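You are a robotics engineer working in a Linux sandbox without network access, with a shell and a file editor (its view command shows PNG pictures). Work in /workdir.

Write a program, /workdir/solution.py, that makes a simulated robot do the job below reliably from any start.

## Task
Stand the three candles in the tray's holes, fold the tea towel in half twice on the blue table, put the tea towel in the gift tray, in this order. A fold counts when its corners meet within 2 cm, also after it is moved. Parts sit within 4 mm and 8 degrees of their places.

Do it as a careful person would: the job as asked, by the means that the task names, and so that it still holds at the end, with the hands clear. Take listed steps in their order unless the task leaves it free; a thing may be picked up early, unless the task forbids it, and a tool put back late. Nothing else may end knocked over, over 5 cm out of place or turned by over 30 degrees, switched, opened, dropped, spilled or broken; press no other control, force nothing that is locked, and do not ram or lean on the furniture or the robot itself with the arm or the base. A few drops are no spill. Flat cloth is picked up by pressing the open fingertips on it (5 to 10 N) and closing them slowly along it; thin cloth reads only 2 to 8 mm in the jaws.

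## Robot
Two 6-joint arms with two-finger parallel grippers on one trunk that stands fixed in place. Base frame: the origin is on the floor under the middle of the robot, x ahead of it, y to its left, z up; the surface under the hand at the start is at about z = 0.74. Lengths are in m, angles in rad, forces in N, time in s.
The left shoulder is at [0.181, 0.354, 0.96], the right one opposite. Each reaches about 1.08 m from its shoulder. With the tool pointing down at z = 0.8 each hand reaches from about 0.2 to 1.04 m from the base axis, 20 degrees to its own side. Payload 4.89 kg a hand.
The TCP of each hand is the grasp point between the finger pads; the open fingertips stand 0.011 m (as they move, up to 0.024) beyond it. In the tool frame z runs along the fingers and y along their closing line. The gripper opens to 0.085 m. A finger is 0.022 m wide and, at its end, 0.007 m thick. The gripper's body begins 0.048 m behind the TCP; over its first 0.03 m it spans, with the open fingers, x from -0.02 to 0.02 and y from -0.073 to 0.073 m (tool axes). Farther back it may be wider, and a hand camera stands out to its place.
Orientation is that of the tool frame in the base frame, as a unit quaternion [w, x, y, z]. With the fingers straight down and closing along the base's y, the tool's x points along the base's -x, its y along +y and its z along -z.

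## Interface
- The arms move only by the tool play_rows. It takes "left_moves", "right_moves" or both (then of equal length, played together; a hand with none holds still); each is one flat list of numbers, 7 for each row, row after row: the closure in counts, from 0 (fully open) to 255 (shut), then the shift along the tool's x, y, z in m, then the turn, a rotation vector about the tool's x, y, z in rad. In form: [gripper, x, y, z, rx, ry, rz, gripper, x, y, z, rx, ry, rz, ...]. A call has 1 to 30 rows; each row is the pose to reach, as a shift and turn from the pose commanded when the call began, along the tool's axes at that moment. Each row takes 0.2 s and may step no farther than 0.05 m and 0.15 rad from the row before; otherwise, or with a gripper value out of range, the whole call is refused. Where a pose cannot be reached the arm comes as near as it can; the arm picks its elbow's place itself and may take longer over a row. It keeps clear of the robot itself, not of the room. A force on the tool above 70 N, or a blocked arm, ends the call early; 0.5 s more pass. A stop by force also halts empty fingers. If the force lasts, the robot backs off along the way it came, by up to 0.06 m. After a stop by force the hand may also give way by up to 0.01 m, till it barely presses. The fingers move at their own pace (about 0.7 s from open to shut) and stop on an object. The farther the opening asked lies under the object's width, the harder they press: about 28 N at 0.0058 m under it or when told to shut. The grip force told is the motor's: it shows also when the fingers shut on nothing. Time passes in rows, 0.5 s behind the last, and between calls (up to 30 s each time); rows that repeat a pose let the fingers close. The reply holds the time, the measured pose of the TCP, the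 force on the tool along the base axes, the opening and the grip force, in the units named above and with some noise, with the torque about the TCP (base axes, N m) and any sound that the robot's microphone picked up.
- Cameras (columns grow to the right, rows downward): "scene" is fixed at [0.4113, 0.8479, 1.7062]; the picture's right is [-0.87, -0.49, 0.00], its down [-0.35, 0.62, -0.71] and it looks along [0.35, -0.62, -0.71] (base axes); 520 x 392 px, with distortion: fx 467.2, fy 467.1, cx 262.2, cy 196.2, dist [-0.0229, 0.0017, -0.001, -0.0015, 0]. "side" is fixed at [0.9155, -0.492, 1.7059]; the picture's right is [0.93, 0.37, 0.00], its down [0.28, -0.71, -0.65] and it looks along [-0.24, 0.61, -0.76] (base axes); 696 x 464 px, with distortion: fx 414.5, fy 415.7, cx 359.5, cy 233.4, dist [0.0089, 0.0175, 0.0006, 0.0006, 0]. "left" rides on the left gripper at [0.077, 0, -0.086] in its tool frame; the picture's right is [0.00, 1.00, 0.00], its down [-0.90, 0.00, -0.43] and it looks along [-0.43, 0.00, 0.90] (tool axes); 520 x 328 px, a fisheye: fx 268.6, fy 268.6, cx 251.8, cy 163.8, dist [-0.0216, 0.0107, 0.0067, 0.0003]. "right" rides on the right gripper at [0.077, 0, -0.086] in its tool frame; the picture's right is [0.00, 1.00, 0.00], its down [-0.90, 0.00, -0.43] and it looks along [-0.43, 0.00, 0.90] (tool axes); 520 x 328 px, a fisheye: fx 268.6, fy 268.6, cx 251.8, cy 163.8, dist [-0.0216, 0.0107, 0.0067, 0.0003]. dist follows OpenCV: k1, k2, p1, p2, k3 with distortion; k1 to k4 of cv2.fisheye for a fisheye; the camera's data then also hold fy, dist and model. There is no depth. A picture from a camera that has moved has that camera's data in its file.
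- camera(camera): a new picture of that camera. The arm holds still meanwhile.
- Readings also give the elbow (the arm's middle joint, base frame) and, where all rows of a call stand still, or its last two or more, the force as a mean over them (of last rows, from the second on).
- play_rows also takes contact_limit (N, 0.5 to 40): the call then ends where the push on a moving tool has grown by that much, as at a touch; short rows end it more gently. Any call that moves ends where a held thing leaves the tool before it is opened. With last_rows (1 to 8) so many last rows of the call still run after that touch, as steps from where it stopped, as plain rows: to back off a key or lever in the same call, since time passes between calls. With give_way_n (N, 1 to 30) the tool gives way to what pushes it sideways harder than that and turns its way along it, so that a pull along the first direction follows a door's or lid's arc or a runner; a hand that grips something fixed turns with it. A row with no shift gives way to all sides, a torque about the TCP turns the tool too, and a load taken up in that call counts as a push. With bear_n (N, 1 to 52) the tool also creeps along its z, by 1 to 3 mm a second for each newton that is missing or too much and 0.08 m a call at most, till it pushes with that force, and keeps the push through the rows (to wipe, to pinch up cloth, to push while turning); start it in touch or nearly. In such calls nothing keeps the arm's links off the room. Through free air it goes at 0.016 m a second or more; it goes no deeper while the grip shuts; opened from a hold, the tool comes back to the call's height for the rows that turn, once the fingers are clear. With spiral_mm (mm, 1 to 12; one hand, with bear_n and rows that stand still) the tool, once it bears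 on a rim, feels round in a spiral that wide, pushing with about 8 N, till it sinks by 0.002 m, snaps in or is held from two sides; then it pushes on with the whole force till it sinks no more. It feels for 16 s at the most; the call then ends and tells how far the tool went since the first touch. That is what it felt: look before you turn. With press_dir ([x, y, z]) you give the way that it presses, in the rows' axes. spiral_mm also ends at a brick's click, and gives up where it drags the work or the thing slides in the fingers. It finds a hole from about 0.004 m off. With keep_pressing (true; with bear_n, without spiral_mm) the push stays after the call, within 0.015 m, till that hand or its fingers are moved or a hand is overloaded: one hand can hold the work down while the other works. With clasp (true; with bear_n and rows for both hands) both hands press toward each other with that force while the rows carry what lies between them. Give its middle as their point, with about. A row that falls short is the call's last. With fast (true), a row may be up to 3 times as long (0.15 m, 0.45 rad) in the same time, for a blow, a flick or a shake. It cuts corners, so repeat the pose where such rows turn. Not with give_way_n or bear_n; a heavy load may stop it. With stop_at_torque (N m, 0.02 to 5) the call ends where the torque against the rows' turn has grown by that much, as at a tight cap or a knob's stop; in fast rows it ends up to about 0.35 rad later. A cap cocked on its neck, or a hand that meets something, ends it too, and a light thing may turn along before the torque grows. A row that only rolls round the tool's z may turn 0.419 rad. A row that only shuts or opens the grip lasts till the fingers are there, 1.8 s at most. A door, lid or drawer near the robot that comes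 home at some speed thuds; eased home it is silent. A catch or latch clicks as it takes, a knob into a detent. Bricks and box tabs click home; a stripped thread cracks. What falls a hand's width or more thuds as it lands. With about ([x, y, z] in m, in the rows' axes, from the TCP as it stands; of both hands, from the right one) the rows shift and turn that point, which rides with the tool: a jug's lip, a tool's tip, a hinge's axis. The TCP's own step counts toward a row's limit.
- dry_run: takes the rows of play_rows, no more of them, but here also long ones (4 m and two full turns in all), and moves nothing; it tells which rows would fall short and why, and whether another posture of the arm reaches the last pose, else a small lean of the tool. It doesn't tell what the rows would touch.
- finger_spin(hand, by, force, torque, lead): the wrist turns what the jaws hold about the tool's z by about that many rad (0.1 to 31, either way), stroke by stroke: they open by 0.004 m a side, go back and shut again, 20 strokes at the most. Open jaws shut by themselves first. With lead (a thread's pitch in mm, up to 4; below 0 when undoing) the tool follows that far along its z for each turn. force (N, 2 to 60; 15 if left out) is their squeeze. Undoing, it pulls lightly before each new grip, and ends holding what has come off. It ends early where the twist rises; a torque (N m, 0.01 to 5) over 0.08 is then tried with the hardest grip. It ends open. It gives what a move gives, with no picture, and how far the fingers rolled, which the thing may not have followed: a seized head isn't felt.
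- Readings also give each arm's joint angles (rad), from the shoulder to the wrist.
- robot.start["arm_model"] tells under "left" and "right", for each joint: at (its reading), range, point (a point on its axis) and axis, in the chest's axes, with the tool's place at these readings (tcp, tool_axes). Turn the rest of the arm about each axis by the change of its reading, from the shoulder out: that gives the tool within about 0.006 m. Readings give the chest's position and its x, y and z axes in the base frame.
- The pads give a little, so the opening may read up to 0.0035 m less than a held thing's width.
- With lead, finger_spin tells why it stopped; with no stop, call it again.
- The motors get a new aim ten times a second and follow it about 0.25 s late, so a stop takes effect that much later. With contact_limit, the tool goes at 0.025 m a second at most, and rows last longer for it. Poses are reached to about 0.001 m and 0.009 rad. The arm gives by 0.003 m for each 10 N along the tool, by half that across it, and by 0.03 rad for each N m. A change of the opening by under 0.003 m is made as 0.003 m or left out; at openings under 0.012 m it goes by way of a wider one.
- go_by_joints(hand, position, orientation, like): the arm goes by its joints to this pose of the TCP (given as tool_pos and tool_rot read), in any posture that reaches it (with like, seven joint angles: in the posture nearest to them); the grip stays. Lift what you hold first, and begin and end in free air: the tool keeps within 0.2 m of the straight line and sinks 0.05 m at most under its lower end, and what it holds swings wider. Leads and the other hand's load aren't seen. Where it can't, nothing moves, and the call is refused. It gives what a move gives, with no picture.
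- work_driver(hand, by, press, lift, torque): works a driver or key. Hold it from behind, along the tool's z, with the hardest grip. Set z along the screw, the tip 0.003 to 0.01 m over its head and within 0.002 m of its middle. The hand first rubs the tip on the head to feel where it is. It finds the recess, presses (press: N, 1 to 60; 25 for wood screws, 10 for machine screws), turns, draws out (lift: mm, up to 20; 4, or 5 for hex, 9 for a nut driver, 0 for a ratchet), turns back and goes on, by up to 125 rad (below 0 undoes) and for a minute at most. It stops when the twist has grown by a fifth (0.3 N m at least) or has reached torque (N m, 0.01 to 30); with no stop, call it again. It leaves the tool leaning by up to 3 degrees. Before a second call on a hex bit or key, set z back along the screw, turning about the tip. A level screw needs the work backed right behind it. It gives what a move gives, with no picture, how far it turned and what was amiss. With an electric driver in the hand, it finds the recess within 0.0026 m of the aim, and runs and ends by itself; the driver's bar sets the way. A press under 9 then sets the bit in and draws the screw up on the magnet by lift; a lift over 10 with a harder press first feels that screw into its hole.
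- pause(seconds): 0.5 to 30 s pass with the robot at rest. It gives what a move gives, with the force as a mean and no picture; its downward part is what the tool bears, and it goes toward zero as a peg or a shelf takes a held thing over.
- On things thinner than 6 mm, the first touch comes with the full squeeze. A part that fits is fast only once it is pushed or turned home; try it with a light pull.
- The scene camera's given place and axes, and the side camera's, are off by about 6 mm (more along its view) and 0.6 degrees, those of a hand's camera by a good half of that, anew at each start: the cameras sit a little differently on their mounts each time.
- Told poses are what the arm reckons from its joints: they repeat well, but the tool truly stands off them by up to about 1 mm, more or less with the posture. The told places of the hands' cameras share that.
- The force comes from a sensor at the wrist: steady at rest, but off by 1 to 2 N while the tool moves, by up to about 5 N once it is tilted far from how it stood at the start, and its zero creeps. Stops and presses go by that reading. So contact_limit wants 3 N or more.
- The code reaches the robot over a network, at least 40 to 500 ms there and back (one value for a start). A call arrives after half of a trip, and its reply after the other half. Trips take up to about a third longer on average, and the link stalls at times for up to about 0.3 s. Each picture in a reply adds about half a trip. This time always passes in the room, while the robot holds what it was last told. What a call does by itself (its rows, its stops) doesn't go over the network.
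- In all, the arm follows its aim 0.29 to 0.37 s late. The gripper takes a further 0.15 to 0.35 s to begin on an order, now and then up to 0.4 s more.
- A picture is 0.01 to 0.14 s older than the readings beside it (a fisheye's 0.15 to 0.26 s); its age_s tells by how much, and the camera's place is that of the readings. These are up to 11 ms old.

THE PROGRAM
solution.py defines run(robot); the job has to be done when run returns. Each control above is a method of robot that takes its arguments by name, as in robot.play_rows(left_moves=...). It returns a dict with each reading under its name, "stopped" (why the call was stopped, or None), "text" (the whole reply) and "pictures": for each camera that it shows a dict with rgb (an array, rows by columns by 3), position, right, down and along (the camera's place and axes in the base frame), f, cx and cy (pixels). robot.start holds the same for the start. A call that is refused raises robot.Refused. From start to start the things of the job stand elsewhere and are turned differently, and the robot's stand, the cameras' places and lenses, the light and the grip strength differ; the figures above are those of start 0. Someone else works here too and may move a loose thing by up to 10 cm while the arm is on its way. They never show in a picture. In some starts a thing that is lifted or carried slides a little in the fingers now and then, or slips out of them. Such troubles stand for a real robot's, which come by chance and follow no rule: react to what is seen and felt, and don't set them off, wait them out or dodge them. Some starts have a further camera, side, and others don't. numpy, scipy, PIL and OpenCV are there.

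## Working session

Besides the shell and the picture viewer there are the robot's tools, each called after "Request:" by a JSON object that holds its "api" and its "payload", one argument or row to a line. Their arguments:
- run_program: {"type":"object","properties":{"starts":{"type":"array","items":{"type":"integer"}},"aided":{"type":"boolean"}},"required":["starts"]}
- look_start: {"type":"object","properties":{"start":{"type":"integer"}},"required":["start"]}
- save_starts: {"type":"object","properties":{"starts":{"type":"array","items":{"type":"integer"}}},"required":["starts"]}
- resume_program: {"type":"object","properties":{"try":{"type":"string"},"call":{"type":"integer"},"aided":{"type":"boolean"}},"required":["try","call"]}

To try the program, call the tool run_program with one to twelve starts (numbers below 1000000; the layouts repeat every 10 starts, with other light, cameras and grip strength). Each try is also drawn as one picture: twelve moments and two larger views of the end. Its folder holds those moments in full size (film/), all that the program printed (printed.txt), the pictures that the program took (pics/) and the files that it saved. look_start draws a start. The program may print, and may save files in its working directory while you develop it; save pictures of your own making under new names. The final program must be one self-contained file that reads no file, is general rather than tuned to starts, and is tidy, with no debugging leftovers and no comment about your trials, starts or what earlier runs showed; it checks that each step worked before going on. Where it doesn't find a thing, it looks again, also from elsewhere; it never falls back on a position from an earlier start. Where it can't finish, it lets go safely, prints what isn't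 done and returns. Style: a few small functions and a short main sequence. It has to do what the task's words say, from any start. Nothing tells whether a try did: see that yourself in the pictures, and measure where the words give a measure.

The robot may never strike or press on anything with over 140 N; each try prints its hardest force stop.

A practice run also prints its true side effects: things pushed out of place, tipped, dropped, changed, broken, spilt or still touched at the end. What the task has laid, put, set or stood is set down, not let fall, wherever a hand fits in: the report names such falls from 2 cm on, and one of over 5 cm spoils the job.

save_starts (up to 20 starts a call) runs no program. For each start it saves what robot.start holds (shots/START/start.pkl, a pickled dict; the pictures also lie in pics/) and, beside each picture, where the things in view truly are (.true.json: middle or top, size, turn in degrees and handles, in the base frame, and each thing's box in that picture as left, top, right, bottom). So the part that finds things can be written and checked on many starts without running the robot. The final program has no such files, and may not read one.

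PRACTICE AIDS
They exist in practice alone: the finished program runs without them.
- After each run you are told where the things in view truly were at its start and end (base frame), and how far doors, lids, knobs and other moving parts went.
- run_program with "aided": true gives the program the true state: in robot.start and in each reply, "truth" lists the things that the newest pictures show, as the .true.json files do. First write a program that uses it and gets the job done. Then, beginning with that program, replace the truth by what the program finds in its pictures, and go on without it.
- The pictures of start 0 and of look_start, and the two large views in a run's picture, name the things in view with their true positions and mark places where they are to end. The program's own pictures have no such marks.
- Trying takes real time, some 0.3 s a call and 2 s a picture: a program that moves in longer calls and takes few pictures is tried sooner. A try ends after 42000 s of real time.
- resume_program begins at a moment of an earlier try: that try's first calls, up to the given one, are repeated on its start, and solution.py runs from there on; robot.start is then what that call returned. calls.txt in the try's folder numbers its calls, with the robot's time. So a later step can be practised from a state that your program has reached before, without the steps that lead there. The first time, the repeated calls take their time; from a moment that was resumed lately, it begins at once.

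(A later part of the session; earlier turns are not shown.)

```bash
cd /workdir; cat src/core.py src/view.py src/scene.py
```

```text
import time, pickle
import contextlib
import itertools
import re

import cv2
import numpy as np
from scipy import ndimage, optimize, spatial
from scipy.spatial.transform import Rotation
np.set_printoptions(precision=4, suppress=True)

HANDS = ("left", "right")
OTHER = {"left": "right", "right": "left"}
SIDE = {"left": 1, "right": -1}
TABLE_Z = 0.74
JAW_SPAN = 0.085
CAMERA_MOUNT = np.array([0.077, 0.0, -0.086])
WRIST_OFFSET = 0.134  # from the plane in which the arm bends, towards the other arm


def unit(v):
    return np.asarray(v, float) / np.linalg.norm(v)


def wrap(angle, period=2 * np.pi):
    return (angle + period / 2) % period - period / 2


def heading(v):
    return np.arctan2(v[1], v[0])


def towards(angle):
    return np.array([np.cos(angle), np.sin(angle)])


def across(v):
    return np.array([-v[1], v[0]])


def pose_at(place, yaw, tilt=0.0, roll=0.0):
    """The fingers close at right angles to the direction yaw; they lean towards it by tilt and to its left by roll."""
    return np.array([*place, yaw, tilt, roll])


def axes(pose):
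    return Rotation.from_euler("ZXY", [pose[3], pose[5], np.pi - pose[4]]).as_matrix()


def arm_base(hand):
    return np.array([0.06, 0.42 * SIDE[hand], 0.96])


def bearing(hand, xy):
    return heading(np.asarray(xy)[:2] - arm_base(hand)[:2])


def distance_to(hand, xy):
    return np.linalg.norm(np.asarray(xy)[..., :2] - arm_base(hand)[:2], axis=-1)


def near_bearing(hand, xy, yaw, period=2 * np.pi):
    """The same direction (or line, with a period of pi) as yaw, with the wrist turned least."""
    return bearing(hand, xy) + wrap(yaw - bearing(hand, xy), period)


def swing(hand, xy):
    """The direction in which the arm stretches when its wrist is above xy."""
    x, y = np.moveaxis(xy[..., :2] - arm_base(hand)[:2], -1, 0)
    return np.arctan2(y, x) + SIDE[hand] * np.arcsin(np.minimum(WRIST_OFFSET / np.hypot(x, y), 1))


def spare_reach(hand, pose):
    """How far the arm is from being stretched out or doubled up; negative where it can't take the pose."""
    tool = axes(pose)
    wrist = pose[:3] - 0.242 * tool[:, 2]
    normal = np.append(across(towards(swing(hand, wrist))), 0)
    link = np.cross(tool[:, 2], normal)
    roll = np.arctan2(normal @ tool[:, 0], normal @ tool[:, 1])
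    if abs(roll) > 2.95 or np.linalg.norm(link) < 0.3:
        return -1.0
    forearm_end = wrist - 0.1 * unit(link) - arm_base(hand)
    return min(0.817 - np.sqrt(max(forearm_end @ forearm_end - WRIST_OFFSET ** 2, 0)), distance_to(hand, wrist) - 0.25)


def arm_gap(places):
    """How far the arms keep apart, seen from above, with the hands at these places; negative where they cross."""
    gaps = []
    for hand in HANDS:
        x, y = np.moveaxis(places[OTHER[hand]][..., :2] - places[hand][..., :2], -1, 0)
        cos, sin = towards(swing(hand, places[hand]))
        gaps.append(np.where(x * cos + y * sin > 0, np.hypot(x, y), SIDE[hand] * (x * sin - y * cos)))
    return np.minimum(*gaps)


def within_reach(hand, pose, spare=0.008):
    """This pose, drawn in towards the shoulder as far as the arm's reach needs."""
    inwards = np.r_[-towards(bearing(hand, pose)), 0, 0, 0, 0]
    nearer = (pose + shift * inwards for shift in np.arange(0, 0.3, 0.004))
    return next((near for near in nearer if spare_reach(hand, near) > spare), pose)


def rest_pose(hand, direction=0.0):
    """Out of the other arm's way: in this direction from the hand's own shoulder, or straight ahead of it."""
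    direction = SIDE[hand] * max(SIDE[hand] * direction, 0.1)
    return pose_at((*(arm_base(hand)[:2] + 0.5 * towards(direction)), TABLE_Z + 0.3), direction)


class Stuck(Exception):
    """An empty hand didn't get to where it was sent."""


def in_rows(paths, speed):
    """Cuts the hands' paths, which have equally many poses, into steps that a row can take."""
    steps = np.abs(np.diff(list(paths.values()), axis=1))
    cost = np.maximum(np.linalg.norm(steps[..., :3], axis=2) / (0.2 * speed), np.linalg.norm(steps[..., 3:], axis=2) / 0.145)
    counts = np.maximum(np.ceil(cost.max(axis=0) - 1e-6), 1).astype(int)
    return {hand: np.vstack([path[0], *(np.linspace(a, b, n + 1)[1:] for a, b, n in zip(path, path[1:], counts))])
            for hand, path in paths.items()}


class Arms:
    """Moves the hands along straight lines and keeps the newest readings."""

    def __init__(self, robot):
        self.robot, self.readings = robot, robot.start
        self.aim = {hand: self.pose(hand) for hand in HANDS}
        self.jaws = {hand: (0.0 if self.readings[hand + "_grip_force"] > 8 else min(self.width(hand), JAW_SPAN)) for hand in HANDS}
        self.commanded = {hand: self.frame(hand) for hand in HANDS}
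        self.t0 = time.time()
        self.truth = robot.start.get("truth")
        self.calls = 0
        self.tag = ""
        self.rest = {hand: rest_pose(hand) for hand in HANDS}
        self.mount = {}

    def frame(self, hand):
        w, x, y, z = self.readings[hand + "_tool_rot"]
        return np.array(self.readings[hand + "_tool_pos"]), Rotation.from_quat([x, y, z, w]).as_matrix()

    def pose(self, hand):
        place, tool = self.frame(hand)
        yaw, roll, pitch = Rotation.from_matrix(tool).as_euler("ZXY")
        return pose_at(place, near_bearing(hand, place, yaw), wrap(np.pi - pitch), roll)

    def width(self, hand):
        return self.readings[hand + "_grip_width"]

    def force(self, hand):
        return np.array(self.readings.get(hand + "_mean force", self.readings[hand + "_wrist_force"]))

    def play(self, rows, **options):
        """rows: for each hand a list of (pose, opening). Returns why the call stopped, if it did."""
        moves = {}
        for hand, steps in rows.items():
            place, tool = self.commanded[hand]
            moves[hand + "_moves"] = [
                float(number) for pose, opening in steps
                for number in (round(255 * (1 - opening / JAW_SPAN)), *(tool.T @ (pose[:3] - place)),
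                               *Rotation.from_matrix(tool.T @ axes(pose)).as_rotvec())]
        self.readings = self.robot.play_rows(**moves, **options)
        self.calls += 1
        for hand, steps in rows.items():
            self.aim[hand], self.jaws[hand] = steps[-1]
            self.commanded[hand] = self.aim[hand][:3], axes(self.aim[hand])
            place, tool = self.frame(hand)
            off = np.linalg.norm(place - self.aim[hand][:3])
            if off > 0.0012 or np.abs(tool - self.commanded[hand][1]).max() > 0.008:
                self.aim[hand], self.commanded[hand] = self.pose(hand), (place, tool)
            if not options and (off > 0.012 or self.readings["stopped"]):  # dev
                self.log(f"SHORT {off:.3f} " + self.text()[:400], hand)  # dev
        return self.readings["stopped"]

    def move(self, paths, speed=0.24, jaws=None, cloth=False, **options):
        """Takes each hand through its poses, all in step; jaws: openings to take on the way.
        With cloth, it goes on where the robot stops for a lost load: one layer reads like none."""
        legs = max(map(len, paths.values()))
        paths = in_rows({hand: [self.aim[hand], *path] + [path[-1]] * (legs - len(path)) for hand, path in paths.items()}, speed)
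        paths = in_rows({hand: [path[0], *(within_reach(hand, pose, 0) for pose in path[1:])] for hand, path in paths.items()}, speed)
        opening = {**self.jaws, **(jaws or {})}
        rows = {hand: [(pose, opening[hand]) for pose in path[1:]] for hand, path in paths.items()}
        for first in range(0, max(map(len, rows.values())), 30):
            stopped = self.play({hand: steps[first:first + 30] for hand, steps in rows.items()}, **options)
            if stopped and cloth and "left the tool" in stopped:
                done = first + int(re.search(r"row (\d+)", self.readings["text"])[1])
                rest = {hand: [pose for pose, _ in steps[min(done, len(steps) - 1):]] for hand, steps in rows.items()}
                return self.move(rest, speed, jaws, cloth, **options)
            if stopped:
                return stopped
        return None

    def grip(self, openings, rows=1, **options):
        """Brings the jaws to these openings in so many rows."""
        return self.play({hand: [(self.aim[hand], w) for w in np.linspace(self.jaws[hand], opening, rows + 1)[1:]]
                          for hand, opening in openings.items()}, **options)

    def look(self, hand):
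        """A new view from this hand's camera; the first one also finds how the camera sits on its mount."""
        reply = self.robot.camera(camera=hand)
        picture, (place, tool) = reply["pictures"][hand], self.frame(hand)
        if hand not in self.mount and self.width(hand) > 0.08:
            error, clarity = mount_error(View(picture), place, tool, self.width(hand))
            if clarity > 0.5:
                self.mount[hand] = error
        view = View(picture, tool @ self.mount.get(hand, np.zeros(3)))
        view.hide_fingers(place, tool, self.width(hand))
        self.calls += 1  # dev
        self.truth = reply.get("truth") or self.truth  # dev
        ok, png = cv2.imencode(".png", picture["rgb"])  # dev
        with open("views.pkl", "ab") as f:  # dev
            pickle.dump(dict(call=self.calls, hand=hand, pic={**picture, "rgb": png}, shift=view.position - picture["position"], truth=reply.get("truth"), poses={h: self.pose(h) for h in HANDS}, widths={h: self.width(h) for h in HANDS}, tag=self.tag), f)  # dev
        return view

    def text(self):
        return " | ".join(l for l in self.readings["text"].split("\n") if not l.startswith(("left", "right", "chest", "clock")))

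    def thing(self, name):
        return [x for x in self.truth if x["name"] == name]

    def log(self, msg="", *hands):
        l = self.readings
        with open("log.txt", "a") as f:
            print(f"#{self.calls} [{time.time()-self.t0:.0f}s clk {l['clock']:.1f}] {msg}", *(f"{h[0]}:{np.round(self.pose(h),3)} w={l[h+'_grip_width']:.4f} F={np.round(self.force(h),1)}" for h in hands), file=f)


def view_pose(hand, target, distance, yaw=None, slant=0.2, offset=0.2):
    """The steepest reachable pose whose camera has the target in the clear part of its picture."""
    yaw = bearing(hand, target) if yaw is None else yaw
    for slant in np.arange(slant, 1.2, 0.05):
        pose = pose_at(target, yaw, slant - offset)
        sight = np.array([*(np.sin(slant) * towards(yaw)), -np.cos(slant)])
        pose[:3] = target - distance * sight - axes(pose) @ CAMERA_MOUNT
        if spare_reach(hand, pose) > 0.02:
            return pose
    return None


class View:
    """A picture with its camera's geometry."""

    def __init__(self, picture, shift=(0, 0, 0)):
        self.rgb = np.asarray(picture["rgb"], np.float32)
        self.lens = picture
        self.axes = np.array([picture["right"], picture["down"], picture["along"]], float)
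        self.position = np.array(picture["position"], float) + shift
        self.clear = np.ones(self.rgb.shape[:2], np.float32)

    def hide_fingers(self, place, tool, width):
        """Marks the pixels that the hand's own fingers cover, and those outside the lens's circle."""
        pad, tip = width / 2, 0.026 - 1.8 * width ** 2
        finger = np.array([[x * half, y, z] for x in (-1, 1) for half, y, z in (
            (0.013, pad - 0.002, tip), (0.013, pad + 0.01, tip), (0.02, pad + 0.04, tip - 0.035),
            (0.02, pad - 0.002, -0.045), (0.02, pad + 0.06, -0.06))])
        for side in (1, -1):
            outline = cv2.convexHull(np.int32(self.pixels(place + finger * [1, side, 1] @ tool.T)))
            cv2.fillConvexPoly(self.clear, outline, 0)
        rows, columns = np.indices(self.clear.shape)
        self.clear[(np.hypot(columns - self.lens["cx"], rows - self.lens["cy"]) > 1.05 * self.lens["f"])
                   | (rows > 0.9 * len(rows))] = 0

    def pixels(self, points):
        """Where points of the base frame appear: (column, row)."""
        lens = self.lens
        x, y, z = np.moveaxis((np.asarray(points, float) - self.position) @ self.axes.T, -1, 0)
        off_axis = np.hypot(x, y) + 1e-12
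        angle = np.arctan2(off_axis, z)
        k = list(lens.get("dist", [0] * 5))
        if lens.get("model") == "fisheye":
            offset = angle * np.polyval([k[3], k[2], k[1], k[0], 1], angle ** 2)
        else:
            offset = np.tan(np.minimum(angle, 1.2))
            offset = offset * np.polyval([k[4], k[1], k[0], 1], offset ** 2)
        return np.stack([lens["cx"] - 0.5 + lens["f"] * offset * x / off_axis,
                         lens["cy"] - 0.5 + lens.get("fy", lens["f"]) * offset * y / off_axis], -1)

    def sample(self, image, points, outside=0):
        """The image's values at the places where these points appear."""
        spots = self.pixels(points).astype(np.float32)
        values = cv2.remap(image, spots.reshape(-1, spots.shape[-2], 2), None, cv2.INTER_LINEAR,
                           borderValue=(outside,) * 4)
        return values.reshape(spots.shape[:-1] + image.shape[2:])

    def excess(self, more, less):
        """By what share one colour channel exceeds another, at each pixel."""
        a, b = self.rgb[..., "rgb".index(more)], self.rgb[..., "rgb".index(less)]
        return (a - b) / (a + b + 8)

    def blue(self):
        """From 0 to 1: how much each pixel looks like the table top."""
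        return np.clip(np.minimum(self.excess("b", "r") / 0.14, self.excess("g", "r") / 0.08), 0, 1)

    def pink(self):
        """From 0 to 1: how much each pixel looks like the tray's insert or the towel's stripes."""
        return np.clip(np.minimum(self.excess("r", "g") / 0.3, self.excess("b", "g") / 0.08 + 0.3), 0, 1)

    def amber(self):
        """From 0 to 1: how much each pixel looks like the candles' glass."""
        return np.clip(np.minimum((self.excess("r", "g") - 0.15) / 0.06, (self.excess("g", "b") - 0.01) / 0.08), 0, 1)


def at_height(xy, z):
    xy = np.asarray(xy, float)
    return np.concatenate([xy, np.full(xy.shape[:-1] + (1,), z)], -1)


def best_shift(score, dimensions, span, steps=9):
    """The shift within +-span with the highest score (which takes many shifts at once), and that score."""
    grid = np.stack(np.meshgrid(*[np.linspace(-1, 1, steps)] * dimensions), -1).reshape(-1, dimensions)
    shift = np.zeros(dimensions)
    while span > 0.0002:
        scores = score(shift + span * grid)
        shift, span = shift + span * grid[scores.argmax()], span * 2.5 / (steps - 1)
    return shift, scores.max()


def mount_error(view, place, tool, width):
    """How far the hand's camera sits from its told place (tool axes), from the outline of the open fingers."""
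    def outline(grow):
        side, tip, pad = 0.011 + grow, 0.011 + grow, width / 2 - grow
        corners = np.array([[-side, pad, -0.012], [-side, pad, tip], [side, pad, tip],
                            [side, pad + 0.007 + 2 * grow, tip], [side, pad + 0.007 + 2 * grow, 0.002]])
        finger = np.vstack([np.linspace(a, b, 14)[2:-2] for a, b in zip(corners, corners[1:])])
        return place + np.vstack([finger, finger * [1, -1, 1]]) @ tool.T

    shade = np.log(cv2.GaussianBlur(view.rgb[..., 2], (0, 0), 0.8) + 40)

    def contrast(shifts):
        moved = (shifts @ tool.T)[:, None]
        step = view.sample(shade, outline(0.0006) - moved) - view.sample(shade, outline(-0.0006) - moved)
        return np.tanh(step / 0.4).mean(axis=1)

    return best_shift(contrast, 3, 0.01, 21)


def circle(radius, count=48):
    return radius * towards(np.linspace(0, 2 * np.pi, count, endpoint=False)).T


def fit_disc(view, around, guess, radius, z, span=0.012):
    """The middle of a level disc that shows as a gap in the image `around`, and how clear its rim is."""
    def contrast(shifts):
        middles = (guess + shifts)[:, None]
        outer, inner = (view.sample(around, at_height(middles + circle(radius + d), z)) for d in (0.002, -0.002))
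        return (outer - inner).mean(axis=1)

    shift, clarity = best_shift(contrast, 2, span, 13)
    return guess + shift, clarity


CANDLE_RADIUS, CANDLE_HEIGHT = 0.022, 0.071
TRAY_FLOOR, INSERT_TOP, TRAY_RIM = TABLE_Z + 0.005, TABLE_Z + 0.025, TABLE_Z + 0.04
HOLE_RADIUS, HOLE_PITCH = 0.023, 0.074


class Frame:
    """Plane coordinates: v runs along `deep`, and u to the left of it."""

    def __init__(self, origin, deep):
        self.origin, self.deep, self.left = np.array(origin, float), unit(deep), across(unit(deep))
        self.yaw = heading(deep)

    def at(self, u, v):
        return self.origin + np.multiply.outer(u, self.left) + np.multiply.outer(v, self.deep)

    def uv(self, xy):
        return (np.asarray(xy)[..., :2] - self.origin) @ np.array([self.left, self.deep]).T

    def grid(self, u_range, v_range, step):
        return self.at(*np.meshgrid(np.arange(*u_range, step), np.arange(*v_range, step)))


def disc(radius):
    """A round kernel with this radius in pixels."""
    size = 2 * int(round(radius)) + 1
    return cv2.getStructuringElement(cv2.MORPH_ELLIPSE, (size, size))


def opened(mask, radius):
    return cv2.morphologyEx(mask.astype(np.uint8), cv2.MORPH_OPEN, disc(radius)) > 0


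def closed(mask, radius):
    return cv2.morphologyEx(mask.astype(np.uint8), cv2.MORPH_CLOSE, disc(radius)) > 0


def largest(mask):
    labels, count = ndimage.label(mask)
    return labels == 1 + np.bincount(labels.ravel(), minlength=2)[1:].argmax()


def bounding_box(points):
    """Middle, direction of the long side, length and width of the smallest rectangle round these points."""
    corners = cv2.boxPoints(cv2.minAreaRect(np.float32(points))).astype(float)
    short, long = sorted((corners[1] - corners[0], corners[2] - corners[1]), key=np.linalg.norm)
    return corners.mean(axis=0), unit(long + 1e-9), np.linalg.norm(long), np.linalg.norm(short)


def table_points(views):
    """The places in the table's plane that show the blue top."""
    grid = Frame((0, 0), (1, 0)).grid((-1.6, 1.6), (-0.6, 1.6), 0.005)
    blue = np.max([view.sample(view.blue(), at_height(grid, TABLE_Z)) for view in views], axis=0)
    return grid[largest(opened(blue > 0.5, 3))]


def find_table(views):
    """A frame at the middle of the table's near edge, or None."""
    points = table_points(views)
    if len(points) < 8000:
        return None
    middle, lengthwise, length, depth = bounding_box(points)
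    deep = across(lengthwise) * np.sign(across(lengthwise) @ middle)
    table = Frame(middle - deep * depth / 2, deep)
    table.length, table.depth = length, depth
    return table


def table_grid(table, step, margin=0.0):
    return table.grid((-table.length / 2 + margin, table.length / 2 - margin), (margin, table.depth - margin), step)


def find_tray(view, table):
    """A frame at the middle hole of the insert, with the open part of the tray towards -v; or None."""
    grid = table_grid(table, 0.002)
    pink = opened(view.sample(view.pink(), at_height(grid, INSERT_TOP)) > 0.6, 2)
    insert = largest(closed(pink, 8)) & pink
    if insert.sum() < 1200:
        return None
    middle, row, length, width = bounding_box(grid[insert])
    if not (0.2 < length < 0.26 and 0.055 < width < 0.13):
        return None
    sides = [Frame(middle, sign * across(row)) for sign in (1, -1)]
    wood = view.excess("g", "b")
    return max(sides, key=lambda tray: view.sample(wood, at_height(tray.grid((-0.08, 0.08), (-0.12, -0.07), 0.01),
                                                                   TRAY_FLOOR)).mean())


def in_tray(tray, xy, margin=0.0):
    u, v = np.moveaxis(tray.uv(xy), -1, 0)
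    return (np.abs(u) < 0.118 + margin) & (v < 0.046 + margin) & (v > -0.334 - margin)


def on_tray_floor(tray, xy, margin=0.0):
    u, v = np.moveaxis(tray.uv(xy), -1, 0)
    return (np.abs(u) < 0.11 - margin) & (v < -0.046 - margin) & (v > margin - 0.328)


def tray_in_place(view, tray):
    """Whether the insert's front edge shows where it was, from end to end."""
    def pinkness(v, outside):
        return view.sample(view.pink(), at_height(tray.at(np.linspace(-0.102, 0.102, 30), v), INSERT_TOP), outside)

    view.dev = np.sort(pinkness(-0.031, 1))[1], np.sort(pinkness(-0.06, 0))[-2]  # dev
    return np.sum(pinkness(-0.031, 1) < 0.4) < 2 and np.sum(pinkness(-0.06, 0) > 0.6) < 2


def lid_surround(view):
    """An image that is low on the candles' gold lids and high on the table."""
    return -np.clip(view.excess("r", "b"), -0.15, 0.15) / 0.3


def is_lid(view, middle, z):
    """Whether an even gold disc shows here."""
    lid = at_height(middle + np.vstack([circle(0.006), circle(0.012), circle(0.017)]), z)
    red, yellow = (view.sample(view.excess(*pair), lid) for pair in ("rg", "gb"))
    return np.mean((np.abs(red - 0.07) < 0.095) & (yellow > 0) & (yellow < 0.42)) > 0.85 and np.mean(yellow > 0.07) > 0.3


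def find_candles(view, table, tray):
    """The candles that stand on the table, clearest first."""
    step, top = 0.002, TABLE_Z + CANDLE_HEIGHT
    grid = table.grid((-table.length / 2, table.length / 2), (-0.02, table.depth - 0.12), step)
    surround, blue = lid_surround(view), view.blue()
    radii = np.hypot(*np.mgrid[-14:15, -14:15]) * step
    inner, outer = (np.abs(radii - CANDLE_RADIUS - d) < 0.0015 for d in (-0.003, 0.003))
    rim = cv2.filter2D(view.sample(surround, at_height(grid, top)), -1, outer / outer.sum() - inner / inner.sum())
    peaks = (rim == ndimage.maximum_filter(rim, 31)) & (rim > 0.3) & ~in_tray(tray, grid, 0.01)
    candles = []
    for spot in grid[peaks][np.argsort(-rim[peaks])]:
        middle, _ = fit_disc(view, surround, spot, CANDLE_RADIUS - 0.001, top, 0.004)
        beside = view.sample(blue, at_height(middle + circle(0.031), top)) > 0.5
        if is_lid(view, middle, top) and (beside & np.roll(beside, len(beside) // 2)).mean() > 0.06:
            candles.append(middle)
    return candles


def find_fallen(view, table, tray):
    """The likeliest candle that lies on its side: how like one it is, its middle and the way to its foot; or None."""
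    grid = table_grid(table, 0.003, 0.012)
    amber, blue = view.amber() * view.clear, view.blue()
    glass = opened(view.sample(amber, at_height(grid, TABLE_Z + 1.6 * CANDLE_RADIUS)) > 0.5, 1)
    pale = np.clip(1 - np.abs(view.excess("r", "b")) / 0.2, 0, 1) * (1 - blue) * view.clear
    labels, count = ndimage.label(glass)
    fits = []
    for index in np.argsort(-np.bincount(labels.ravel())[1:])[:4] + 1:
        spot = grid[labels == index].mean(axis=0)
        z = (TRAY_FLOOR if in_tray(tray, spot) else TABLE_Z) + CANDLE_RADIUS

        def likeness(shifts):
            """shifts: x, y and a hundredth of the foot's direction."""
            foot = towards(100 * shifts[:, 2] + turn).T[:, None]
            middle = (spot + shifts[:, :2])[:, None] + offset * foot

            def band(image, lengthwise, sideways, lift):
                a, b = (np.ravel(values)[:, None] for values in np.meshgrid(lengthwise, sideways))
                points = at_height(middle + a * foot + b * foot[..., ::-1] * [-1, 1], z + lift)
                return view.sample(image, points).mean(axis=1)

            top, whole = ([-0.012, -0.004, 0.004, 0.012], 0.018), np.linspace(-0.028, 0.028, 6)
            return (band(amber, [0.019, 0.025, 0.031], *top) + band(pale, [-0.008, 0, 0.008], *top)
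                    + 0.5 * (band(amber, [-0.021], *top) - band(amber, [-0.032], *top))
                    + band(blue, whole, [-0.026, 0.026], 0) - band(blue, whole, [-0.018, 0.018], 0)
                    + 0.5 * (band(blue, [-0.04, 0.04], *top) - band(blue, [-0.032, 0.032], *top)))

        offset = -0.025
        for turn in np.arange(0, 2 * np.pi, 0.6):
            shift, score = best_shift(likeness, 3, 0.008, 7)
            foot = towards(100 * shift[2] + turn)
            fits.append((score, spot + shift[:2] + offset * foot, foot))
    return max(fits, key=lambda fit: fit[0], default=None)


def held_lid_height(view, pose):
    """How high the lid of the candle between the fingers is, from where its far rim shows."""
    heights = pose[2] + np.arange(-0.02, 0.03, 0.001)
    rim = pose[:2] + CANDLE_RADIUS * towards(pose[3])
    gold = view.sample(view.excess("g", "b"), np.column_stack([np.tile(rim, (len(heights), 1)), heights]))
    return heights[np.cumsum(np.sign(gold - 0.09)).argmax()]
```

```bash
cd /workdir; cat src/towelsee.py src/towel.py
```

```text
TOWEL_LENGTH, TOWEL_WIDTH = 0.494, 0.354
STRIPES = (0.021, 0.038)  # from the short edges


class Corner:
    """A corner of the towel, with the directions in which its long and its short edge leave it."""

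    def __init__(self, place, long, short, likeness, flat=True):
        self.place, self.long, self.short, self.likeness, self.flat = place, long, short, likeness, flat
        self.inward = unit(long + short)


def blunt_corner(place, inward, likeness):
    return Corner(place, unit(inward + across(inward)), unit(inward - across(inward)), likeness, flat=False)


def colour_map(view, points):
    """How much warmer, redder and yellower than the bare table these points look."""
    colours = np.array([view.sample(view.excess(*pair), points) for pair in ("rb", "rg", "gb")])
    bare = colours[0] < -0.08
    return colours - (np.median(colours[:, bare], axis=1)[:, None, None] if bare.any() else 0)


class Cloth:
    """The towel as it shows from above, put together from the nearest of the views at each place."""

    STEP = 0.002

    def __init__(self, scene, views):
        self.table, self.views, self.grid = scene.table, views, table_grid(scene.table, self.STEP, 0.012)
        floor = on_tray_floor(scene.tray, self.grid)
        points = np.dstack([self.grid, np.where(floor, TRAY_FLOOR, TABLE_Z) + 0.003])
        nearness = np.array([view.sample(view.clear, points) / np.sum((points - view.position) ** 2, axis=-1)
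                             for view in views])
        best = nearness.argmax(axis=0)
        self.rgb = np.choose(best[..., None], [view.sample(view.rgb, points) for view in views])  # dev
        warmth, red, yellow = np.choose(best, [colour_map(view, points) for view in views])
        covered = (nearness.max(axis=0) > 0.5) & (np.maximum(warmth / 0.225, red / 0.2) > 0.55)
        wooden = np.abs(yellow - 0.28) < 0.12
        covered &= ~in_tray(scene.tray, self.grid, 0.025) | (floor & ~wooden)
        covered[covered] = scene.fixtures.query(self.grid[covered], distance_upper_bound=0.02)[0] > 0.01
        inside = ndimage.binary_fill_holes(largest(opened(covered, 1)))
        warmth, red = (image - np.median(image[inside | ~inside.any()]) for image in (warmth, red))
        self.mask, self.red = np.float32(inside), np.float32(np.clip(red / 0.14, 0, 1))
        self.printed = self.mask * ((warmth > 0.12) | (red > 0.09))
        self.points, self.rim = self.grid[inside], self.grid[inside & ~ndimage.binary_erosion(inside)]
        self.share = len(self.points) * self.STEP ** 2 / (TOWEL_LENGTH * TOWEL_WIDTH)
        self.corners = self.find_corners() if len(self.points) else []

    def at(self, image, xy):
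        """The values of one of this map's images at these places."""
        u, v = np.moveaxis(self.table.uv(xy) - self.table.uv(self.grid[0, 0]), -1, 0) / self.STEP
        return ndimage.map_coordinates(image, [v, u], order=1)

    def extent(self, start, direction):
        """How far the cloth goes on from start in this direction."""
        lines = Frame(start, direction).grid((-0.015, 0.016), (0.0005, 0.5), 0.001)
        return 0.001 * np.median(self.at(self.mask, lines).sum(axis=0))

    def corner_likeness(self, places, long, short):
        """From 0 to 1: how well the outline and the stripes fit corners that lie flat."""
        def mean(image, a, b):
            a, b = (np.ravel(values)[:, None, None] for values in np.meshgrid(a, b))
            return self.at(image, places + a * long + b * short).mean(axis=0)

        along, stripes = np.linspace(0.005, 0.055, 6), np.array(STRIPES)
        edges = [mean(self.mask, *inner) - mean(self.mask, *outer)
                 for inner, outer in (((0.004, along), (-0.004, along)), ((along, 0.004), (along, -0.004)))]
        gaps = np.array([0.01, stripes.mean(), 0.049])
        striped = np.max([mean(self.red, stripes + off, along) - mean(self.red, gaps + off, along)
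                          for off in (-0.002, 0, 0.002)], axis=0)
        return (edges[0] + edges[1] + 2 * striped) / 4

    def find_corners(self):
        """The corners that lie flat and free, clearest first."""
        tips = self.rim[self.at(cv2.blur(self.mask, (15, 15)), self.rim) < 0.42]
        inward = heading((self.at(self.mask, tips[:, None] + circle(0.025)) @ circle(1)).T)
        found = []
        for turn, side in itertools.product(np.radians(np.arange(-15, 16, 5)), (np.pi / 4, -np.pi / 4)):
            long, short = towards(inward + turn - side).T, towards(inward + turn + side).T
            places = tips - 0.001 * (long + short)
            found += [Corner(*fit) for fit in zip(places, long, short, self.corner_likeness(places, long, short)) if fit[3] > 0.7]
        corners = []
        for corner in sorted(found, key=lambda corner: -corner.likeness):
            if all(np.linalg.norm(corner.place - other.place) > 0.03 for other in corners):
                corners.append(corner)
        return corners

    def handles(self):
        """The corners; then the places where the outline juts out: the sharper and more striped, the likelier."""
        kernel = np.float32(disc(0.04 / self.STEP))
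        cover = self.at(cv2.filter2D(self.mask, -1, kernel / kernel.sum()), self.rim)
        stripes = self.grid[self.mask * cv2.morphologyEx(self.red, cv2.MORPH_TOPHAT, disc(3)) > 0.4]
        handles = list(self.corners)
        for share, place in sorted(zip(cover, self.rim), key=lambda entry: entry[0]):
            if share < 0.44 and all(np.linalg.norm(place - handle.place) > 0.045 for handle in handles):
                inward = unit(self.points[np.linalg.norm(self.points - place, axis=1) < 0.05].mean(axis=0) - place + 1e-9)
                striped = min(np.sum(np.linalg.norm(stripes - place, axis=1) < 0.05) / 40, 1)
                handles.append(blunt_corner(place, inward, 0.35 * min((0.5 - share) / 0.25, 1) + 0.25 * striped))
        return handles

    def overlaid(self, corner):
        """Higher where another layer lies across this corner's edges: its print shows in the long edge's
        plain margin, and it hides the stripes."""
        def cost(slant):
            def mean(image, insets, length):
                a, b = (values[..., None] for values in np.meshgrid(np.arange(0.05, length, 0.004), insets))
                return self.at(image, corner.place + a * corner.long + (b + slant * a) * corner.short).mean()

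            outline = mean(self.mask, 0.004, 0.11) - mean(self.mask, -0.004, 0.11)
            return mean(self.printed, [0.004, 0.008, 0.012], 0.36) + 0.1 * (1 - outline)

        a, b = (values[..., None] for values in np.meshgrid(np.arange(0.005, 0.07, 0.002), np.arange(0.05, 0.3, 0.004)))
        striped = self.at(self.red, corner.place + a * corner.long + b * corner.short).max(axis=1) > 0.5
        return min(map(cost, np.arange(-0.14, 0.15, 0.02))) - 0.15 * striped.mean()

    def far_end(self, corner, handles):
        """The handle at the other end of this corner's long edge, or None. Where the towel lies open but for that
        end, it is a place on the edge short of the tucked part, so that this can drop open."""
        end = corner.place + (TOWEL_LENGTH - 0.025) * corner.long
        other = min(handles, key=lambda handle: np.linalg.norm(handle.place - end))
        if np.linalg.norm(other.place - end) > 0.11:
            return None
        inside = corner.place + ((other.place - corner.place) @ corner.long - 0.05) * corner.long + 0.06 * corner.short
        inset = self.extent(inside, -corner.short)
        if other.flat or self.share < 0.62 or abs(inset - 0.06) > 0.03:
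            return other
        return Corner(inside - inset * corner.short, -corner.long, corner.short, other.likeness)

    def long_edges(self):
        """Pairs of handles at the ends of a long edge, those that lie most freely first."""
        handles = self.handles()
        pairs = [(corner, other) for corner in self.corners if (other := self.far_end(corner, handles))]
        return sorted(pairs, key=lambda pair: self.overlaid(pair[0]) - 0.1 * pair[1].likeness)

    def straight_edges(self):
        """Frames at the middles of the long edges that lie straight between two corners, v into the cloth."""
        edges = []
        for first, second in itertools.combinations(self.corners, 2):
            span = second.place - first.place
            if (abs(np.linalg.norm(span) - TOWEL_LENGTH) < 0.02 and first.short @ second.short > 0.9
                    and min(first.long @ unit(span), -second.long @ unit(span)) > 0.95):
                edges.append(Frame(first.place + span / 2, across(span) * np.sign(across(span) @ first.short)))
        return edges


FINGER = 0.0245  # the shut fingertips beyond the grasp point
CLOTH_Z = TABLE_Z + 0.001
DIAGONAL = np.hypot(TOWEL_LENGTH, TOWEL_WIDTH)
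RUN_UP = 0.1  # how much farther than its length the cloth is drawn while it is laid


def tip_pose(xy, height, yaw, tilt=0.0, roll=0.0):
    """The pose that has the lowest edge of the shut fingertips this high above the cloth on the table."""
    pose = pose_at((*xy, CLOTH_Z + height + 0.011 * abs(np.sin(tilt)) + 0.008 * abs(np.sin(roll))), yaw, tilt, roll)
    pose[:3] -= FINGER * axes(pose)[:, 2]
    return pose


def fingertips(pose):
    return (pose[:3] + FINGER * axes(pose)[:, 2])[:2]


def finger_retreat(opening):
    """How much shorter the fingers are at this opening than when shut."""
    return 1.6 * opening ** 2


def reach_tip(hand, xy, height, yaw, tilt=None, roll=None):
    """The pose with the fingertips at this point. What isn't given of tilt and roll is as small as the reach allows."""
    free = np.array([tilt is None, roll is None])
    helpful = unit(free * towards(bearing(hand, xy) - yaw + 1e-9)) * np.sign(distance_to(hand, xy) - 0.5)
    poses = (tip_pose(xy, height, yaw, *np.where(free, lean * helpful, (tilt or 0, roll or 0)))
             for lean in np.arange(0, 0.6 + min(7 * height, 0.7), 0.05))
    return within_reach(hand, max(poses, key=lambda pose: min(spare_reach(hand, pose), 0.01)))


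def reach_margin(hand, xy, height=0.0):
    """Roughly how much farther out or in the fingertips could go at this height above the table."""
    distance = distance_to(hand, xy)
    return np.minimum(np.interp(height, [0, 0.1, 0.35, 0.62], [1.04, 1.09, 1.09, 1.0]) - distance, distance - 0.3)


def free_margin(scene, xy):
    """How far these points are from the tray's side of the table and from the things at the back."""
    beside = scene.tray.uv(xy)[..., 0] * np.sign(scene.tray.uv(scene.table.origin)[0]) - 0.158
    return np.minimum(beside, scene.fixtures.query(xy, distance_upper_bound=0.08)[0] - 0.03)


def edge_margin(scene, xy):
    u, v = np.moveaxis(scene.table.uv(xy), -1, 0)
    return np.minimum(scene.table.length / 2 - np.abs(u), np.minimum(v, scene.table.depth - v)) - 0.012


class Lane(Frame):
    """Where hanging cloth is laid down: it will cover v from -length to 0. holds: the u of each hand."""

    def __init__(self, origin, deep, length, holds, over_edge, score=0.0):
        super().__init__(origin, deep)
        self.length, self.holds, self.over_edge, self.score = length, holds, over_edge, score

    def way(self, rest, sweep):
        """Place (v) and height of the fingertips. The lower edge is swept back by the table's edge or by its top."""
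        start, length = -self.length - RUN_UP, self.length
        touch = (start, sweep) if self.over_edge else (0.03 - length, length - 0.035)
        return [(start, length + 0.025), touch, (-0.06, 0.03), (0, rest)]


def find_lane(scene, length, width, holds, then=(), yaw=None, ahead=None, over_edge=0.3):
    """The best lane for cloth of this size. then: (hand, u, v) that is to be well within reach afterwards;
    yaw: the line along which it needs no turning of the cloth; ahead: the direction that it is to have, roughly;
    over_edge: the merit of drawing the cloth up over the table's near edge."""
    middles, turns = table_grid(scene.table, 0.02).reshape(-1, 2), scene.table.yaw + np.radians(np.arange(0, 360, 7.5))
    middles = middles[free_margin(scene, middles) > 0]
    origin, deep = np.repeat(middles, len(turns), axis=0), np.tile(towards(turns).T, (len(middles), 1))
    left, sides, start = deep[:, ::-1] * [-1, 1], np.linspace(-width / 2, width / 2, 4), -length - RUN_UP
    laid = np.array([origin + u * left + v * deep for u in sides for v in np.linspace(-length, 0.02, 5)])
    hung = np.array([origin + u * left + start * deep for u in sides])
    room = np.min([*free_margin(scene, laid), *edge_margin(scene, laid), *(free_margin(scene, hung) + 0.03)], axis=0)
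    beyond = scene.table.uv(hung)[..., 1].max(axis=0) < -0.045
    merit = 2 * np.minimum(room, 0.03) + np.where(beyond, over_edge, -0.3 * (edge_margin(scene, hung).min(axis=0) < 0))
    merit -= 0 if yaw is None else 0.03 * np.abs(left @ towards(yaw))
    merit -= 0 if ahead is None else np.maximum(0.6 - deep @ ahead, 0)
    scores = []
    for sign in (1, -1):
        ends = [{hand: origin + sign * u * left + v * deep for hand, u in holds.items()} for v in (start, 0)]
        reach = np.min([reach_margin(hand, places[hand], height) for places, height in zip(ends, (length, 0)) for hand in holds]
                       + [reach_margin(hand, origin + sign * u * left + v * deep) - 0.08 for hand, u, v in then], axis=0)
        apart = np.min([arm_gap(places) for places in ends], axis=0) - 0.2 if len(holds) == 2 else 1
        scores.append(merit + np.minimum(reach, 0.1) + 0.5 * np.minimum(apart, 0.1)
                      + 20 * np.minimum(np.minimum(room, reach), np.minimum(apart, 0)))
        scene.dev = getattr(scene, "dev", [])[-1:] + [(room, reach, apart + 0 * room)]  # dev
    mirrored, best = np.unravel_index(np.argmax(scores), np.shape(scores))
    lane = Lane(origin[best], deep[best], length, {hand: -u if mirrored else u for hand, u in holds.items()}, beyond[best], np.max(scores))
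    lane.info = f"{np.round(scene.table.uv(origin[best]), 2)} {np.degrees(wrap(heading(deep[best]) - scene.table.yaw)):.0f} room {room[best]:.3f} reach {scene.dev[mirrored][1][best]:.3f} apart {scene.dev[mirrored][2][best]:.2f} edge {lane.over_edge}"  # dev
    return lane


def press_on(arms, poses, opening):
    """Sets the open fingertips down on the cloth under these poses."""
    go(arms, {hand: raised(pose, pose[2] + 0.025) for hand, pose in poses.items()}, opening)
    for hand, pose in poses.items():
        arms.move({hand: [raised(pose, pose[2] - 0.016)]}, contact_limit=4)


def pinch(arms, poses, opening):
    """Presses the open fingertips on the cloth under these poses and shuts them along it."""
    press_on(arms, poses, opening)
    arms.move({hand: [raised(arms.aim[hand], arms.aim[hand][2] - 0.0015)] for hand in poses})
    rise = max(finger_retreat(opening) - 0.006, 0)
    arms.play({hand: [(raised(arms.aim[hand], arms.aim[hand][2] + share * rise), (1 - share) * opening)
                      for share in (1 / 3, 2 / 3, 1)] for hand in poses})
    arms.log(f"pinched {opening}", *poses)  # dev


def lift(arms, places, height, yaws, tilt=None):
    """Raises the held cloth till it hangs, and takes each hand over its place."""
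    ways = {}
    for hand, there in places.items():
        start = arms.aim[hand]
        here = fingertips(start)
        ways[hand] = [within_reach(hand, raised(start, start[2] + 0.03))] + [
            reach_tip(hand, here + share * (there - here), rise * height, start[3] + share * (yaws[hand] - start[3]), tilt)
            for share, rise in ((0.1, 0.5), (0.4, 1), (0.7, 1), (1, 1))]
    arms.move(ways, cloth=True)
    arms.log("lifted", *places)  # dev


def hand_gap(arms):
    return fingertips(arms.pose("left")) - fingertips(arms.pose("right"))


def stretch(arms, most):
    """Moves the hands apart till the cloth between them is taut. Returns their distance then, or None."""
    shift = np.r_[unit(hand_gap(arms)) * (most - np.linalg.norm(hand_gap(arms))) / 2, 0, 0, 0, 0]
    ends = {hand: [within_reach(hand, arms.aim[hand] + SIDE[hand] * shift)] for hand in HANDS}
    taut = arms.move(ends, cloth=True, contact_limit=3)
    arms.log(f"taut {np.linalg.norm(hand_gap(arms)):.3f} {bool(taut)}", *HANDS)  # dev
    return np.linalg.norm(hand_gap(arms)) if taut else None


def lay(arms, lane, way, yaws, tilt=None, speed=0.2):
    """Lays the hanging cloth down, drawing it along so that its lower edge trails."""
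    arms.move({hand: [reach_tip(hand, lane.at(u, v), height, yaws[hand], tilt) for v, height in way]
               for hand, u in lane.holds.items()}, speed, cloth=True)
    arms.log("laid", *lane.holds)  # dev


def release(arms, strokes, opening=0.04):
    """Opens the fingers and draws each hand off by its stroke, which lays the pinched fold flat."""
    arms.grip(dict.fromkeys(strokes, opening))
    arms.move({hand: [within_reach(hand, arms.aim[hand] + np.r_[stroke, rise, 0, 0, 0]) for rise in (0.002, 0.06)]
               for hand, stroke in strokes.items()}, speed=0.12)


def see_towel(arms, scene, attempt=0):
    """The cloth as both hands see it from above the free part of the table."""
    middle = scene.table.at(0.15, 0.2)
    return Cloth(scene, survey(arms, middle, (scene.table.yaw + heading(middle)) / 2, attempt, 0.56))


def see_closer(arms, scene, cloth, places):
    """The same cloth, with each hand's place seen from near by."""
    targets = {hand: at_height(xy, TABLE_Z) for hand, xy in places.items()}
    return Cloth(scene, cloth.views + look_at(arms, targets, 0.36, slant=0.15, offset=0.2))


CORNER_INSET, CORNER_OPENING = 0.04, 0.06


def grip_point(corner):
    return corner.place + CORNER_INSET * corner.inward


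def pinchable(scene, hand, corner):
    xy = grip_point(corner)
    return (reach_margin(hand, xy) > -0.03 and edge_margin(scene, xy) > 0.015 and scene.fixtures.query(xy)[0] > 0.01
            and (on_tray_floor(scene.tray, xy, 0.06) or not in_tray(scene.tray, xy, 0.04)))


def corner_grip(hand, corner):
    """The pose that pinches this corner along its middle line, the cloth on the side of the other hand."""
    xy = grip_point(corner)
    turn = np.clip(wrap(heading(corner.inward) + SIDE[hand] * np.pi / 2 - bearing(hand, xy)), -2.6, 2.6)
    for share in (1, 0.75, 0.5, 0.25, 0):
        askew = wrap(turn, np.pi) * (1 - share)
        pose = reach_tip(hand, xy, 0, bearing(hand, xy) + np.clip(turn - askew, -2.6, 2.6), roll=0)
        if np.linalg.norm(fingertips(pose) - xy) < 0.001:
            return pose
    return reach_tip(hand, xy, 0, bearing(hand, xy), roll=0)


def crease_grip(hand, xy, crease):
    """The pose that pinches up a fold along this direction."""
    return reach_tip(hand, xy, 0, near_bearing(hand, xy, heading(crease), np.pi), roll=0)


def turned(yaw, crease):
    """The yaw nearest to this one that has the held fold along the direction crease."""
    return yaw + wrap(heading(crease) - yaw, np.pi)


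def hem_grips(corners):
    """By hand, poses that pinch the flat corners across their long edge: that takes no pleat along with them."""
    places = {hand: corner.place + 0.016 * corner.long + 0.042 * corner.short for hand, corner in corners.items() if corner.flat}
    poses = {hand: crease_grip(hand, xy, corners[hand].long) for hand, xy in places.items()}
    return {hand: pose for hand, pose in poses.items() if np.linalg.norm(fingertips(pose) - places[hand]) < 0.003}


def share_out(scene, pairs):
    """The first of these pairs of handles that the two hands can pinch together, by hands; or None."""
    for pair in pairs:
        for grips in (dict(zip(HANDS, pair)), dict(zip(HANDS, pair[::-1]))):
            if (all(pinchable(scene, hand, corner) for hand, corner in grips.items())
                    and arm_gap({hand: grip_point(corner) for hand, corner in grips.items()}) > 0.2):
                return grips
    return None


def far_pairs(handles):
    """Pairs of handles that lie far apart, the likeliest to be corners first."""
    def length(pair):
        return np.linalg.norm(pair[0].place - pair[1].place)

    pairs = [pair for pair in itertools.combinations(handles, 2) if length(pair) > 0.38]
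    return sorted(pairs, key=lambda pair: -pair[0].likeness - pair[1].likeness - 3 * min(length(pair), 0.52))


def single_grip(scene, cloth):
    """The likeliest corner that a hand can pinch, or else a place on the cloth's outline or inside it; by hand."""
    inner = [blunt_corner(place, unit(cloth.points.mean(axis=0) - place + 1e-9), likeness)
             for places, likeness in ((cloth.rim[::20], 0), (cloth.points[::200], -0.1)) for place in places]
    choices = [(hand, handle) for handle in cloth.handles() + inner for hand in HANDS if pinchable(scene, hand, handle)]
    handy = max(HANDS, key=lambda hand: trail_lane(scene, hand).score)
    return dict(sorted(choices, key=lambda choice: choice[1].likeness + 0.5 * (choice[0] == handy))[-1:])


def trail_lane(scene, hand):
    return find_lane(scene, DIAGONAL - 0.04, 0.16, {hand: 0}, [(OTHER[hand], 0, -0.55)],
                     ahead=np.array([0, SIDE[hand]]), over_edge=-0.3)


def trail(arms, scene, hand):
    """Lays the cloth that hangs from one hand out in a line. Returns where its held end is."""
    lane = trail_lane(scene, hand)
    arms.log(f"trail {hand} {lane.info}")  # dev
    yaws = {hand: near_bearing(hand, lane.origin, lane.yaw - SIDE[hand] * np.pi / 2)}
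    lift(arms, {hand: lane.at(0, -lane.length - RUN_UP)}, lane.length + 0.025, yaws)
    lay(arms, lane, lane.way(0.002, lane.length / 2), yaws)
    release(arms, {hand: 0.035 * lane.deep})
    return [lane.origin]


def spread_lane(scene, length, gap):
    """The lane for cloth that hangs this far down from two points this far apart."""
    holds = {hand: SIDE[hand] * (gap - 0.008) / 2 for hand in HANDS}
    return find_lane(scene, length, max(gap + 0.03, min(gap + 0.09, 0.5)), holds,
                     [(hand, SIDE[hand] * min(gap, 0.45) / 2, -length) for hand in HANDS])


def spread(arms, scene, length, hems):
    """Stretches the cloth between the hands and lays it down. Returns where its held ends are.
    hems: the hands that hold a fold along the edge; the others hold one across it."""
    def yaws():
        ahead = heading(-across(lane.left * np.sign(lane.holds["left"])))
        return {hand: turned(arms.aim[hand][3], lane.left) if hand in hems else ahead for hand in HANDS}

    lane, slack = spread_lane(scene, length, 0.44), np.linalg.norm(hand_gap(arms)) - 0.015
    lift(arms, {hand: lane.at(np.sign(u) * slack / 2, -0.22) for hand, u in lane.holds.items()}, 0.38, yaws())
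    if gap := stretch(arms, DIAGONAL - 0.03):
        lane = spread_lane(scene, length, gap)
    arms.log(f"spread {lane.info}")  # dev
    lay(arms, lane, [(0.05 - length, length + 0.07), *lane.way(0.002, length / 2)], yaws())
    release(arms, {hand: 0.035 * unit(lane.deep + np.sign(u) * lane.left) for hand, u in lane.holds.items()})
    return [lane.at(u, 0) for u in lane.holds.values()]


def open_out(arms, scene, cloth, history):
    """One step towards a flat towel: by a long edge, else by the ends of a trail, else by one corner.
    history: for each step before, where the points were laid that it held; returns those of this step."""
    def held_last(corner):
        return any(np.linalg.norm(corner.place - place) < 0.1 for place in history[-1])

    stalled = sum(len(held) == 2 for held in history[-5:]) == 5
    edges = [pair for pair in cloth.long_edges() if cloth.share > 0.45 and not stalled and not all(map(held_last, pair))]
    by_edge = share_out(scene, edges)
    by_ends = len(history[-1]) == 1 and share_out(scene, far_pairs(cloth.handles()))
    grips = by_edge or by_ends or single_grip(scene, cloth)
    if not grips:
        return []
    hems = hem_grips(by_edge or {})
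    arms.log(f"chosen {'E' if by_edge else ''}" + " ".join(f"{h[0].upper() if h in hems else h[0]}{np.linalg.norm(cloth.true[:, :2] - k.place, axis=1).argmin()}:{k.likeness:.2f}/{1000 * np.linalg.norm(cloth.true[:, :2] - k.place, axis=1).min():.0f}" for h, k in grips.items()))  # dev
    pinch(arms, {hand: hems[hand] if hand in hems else corner_grip(hand, corner) for hand, corner in grips.items()}, CORNER_OPENING)
    return spread(arms, scene, 0.325 if by_edge else 0.3, hems) if len(grips) == 2 else trail(arms, scene, *grips)
```

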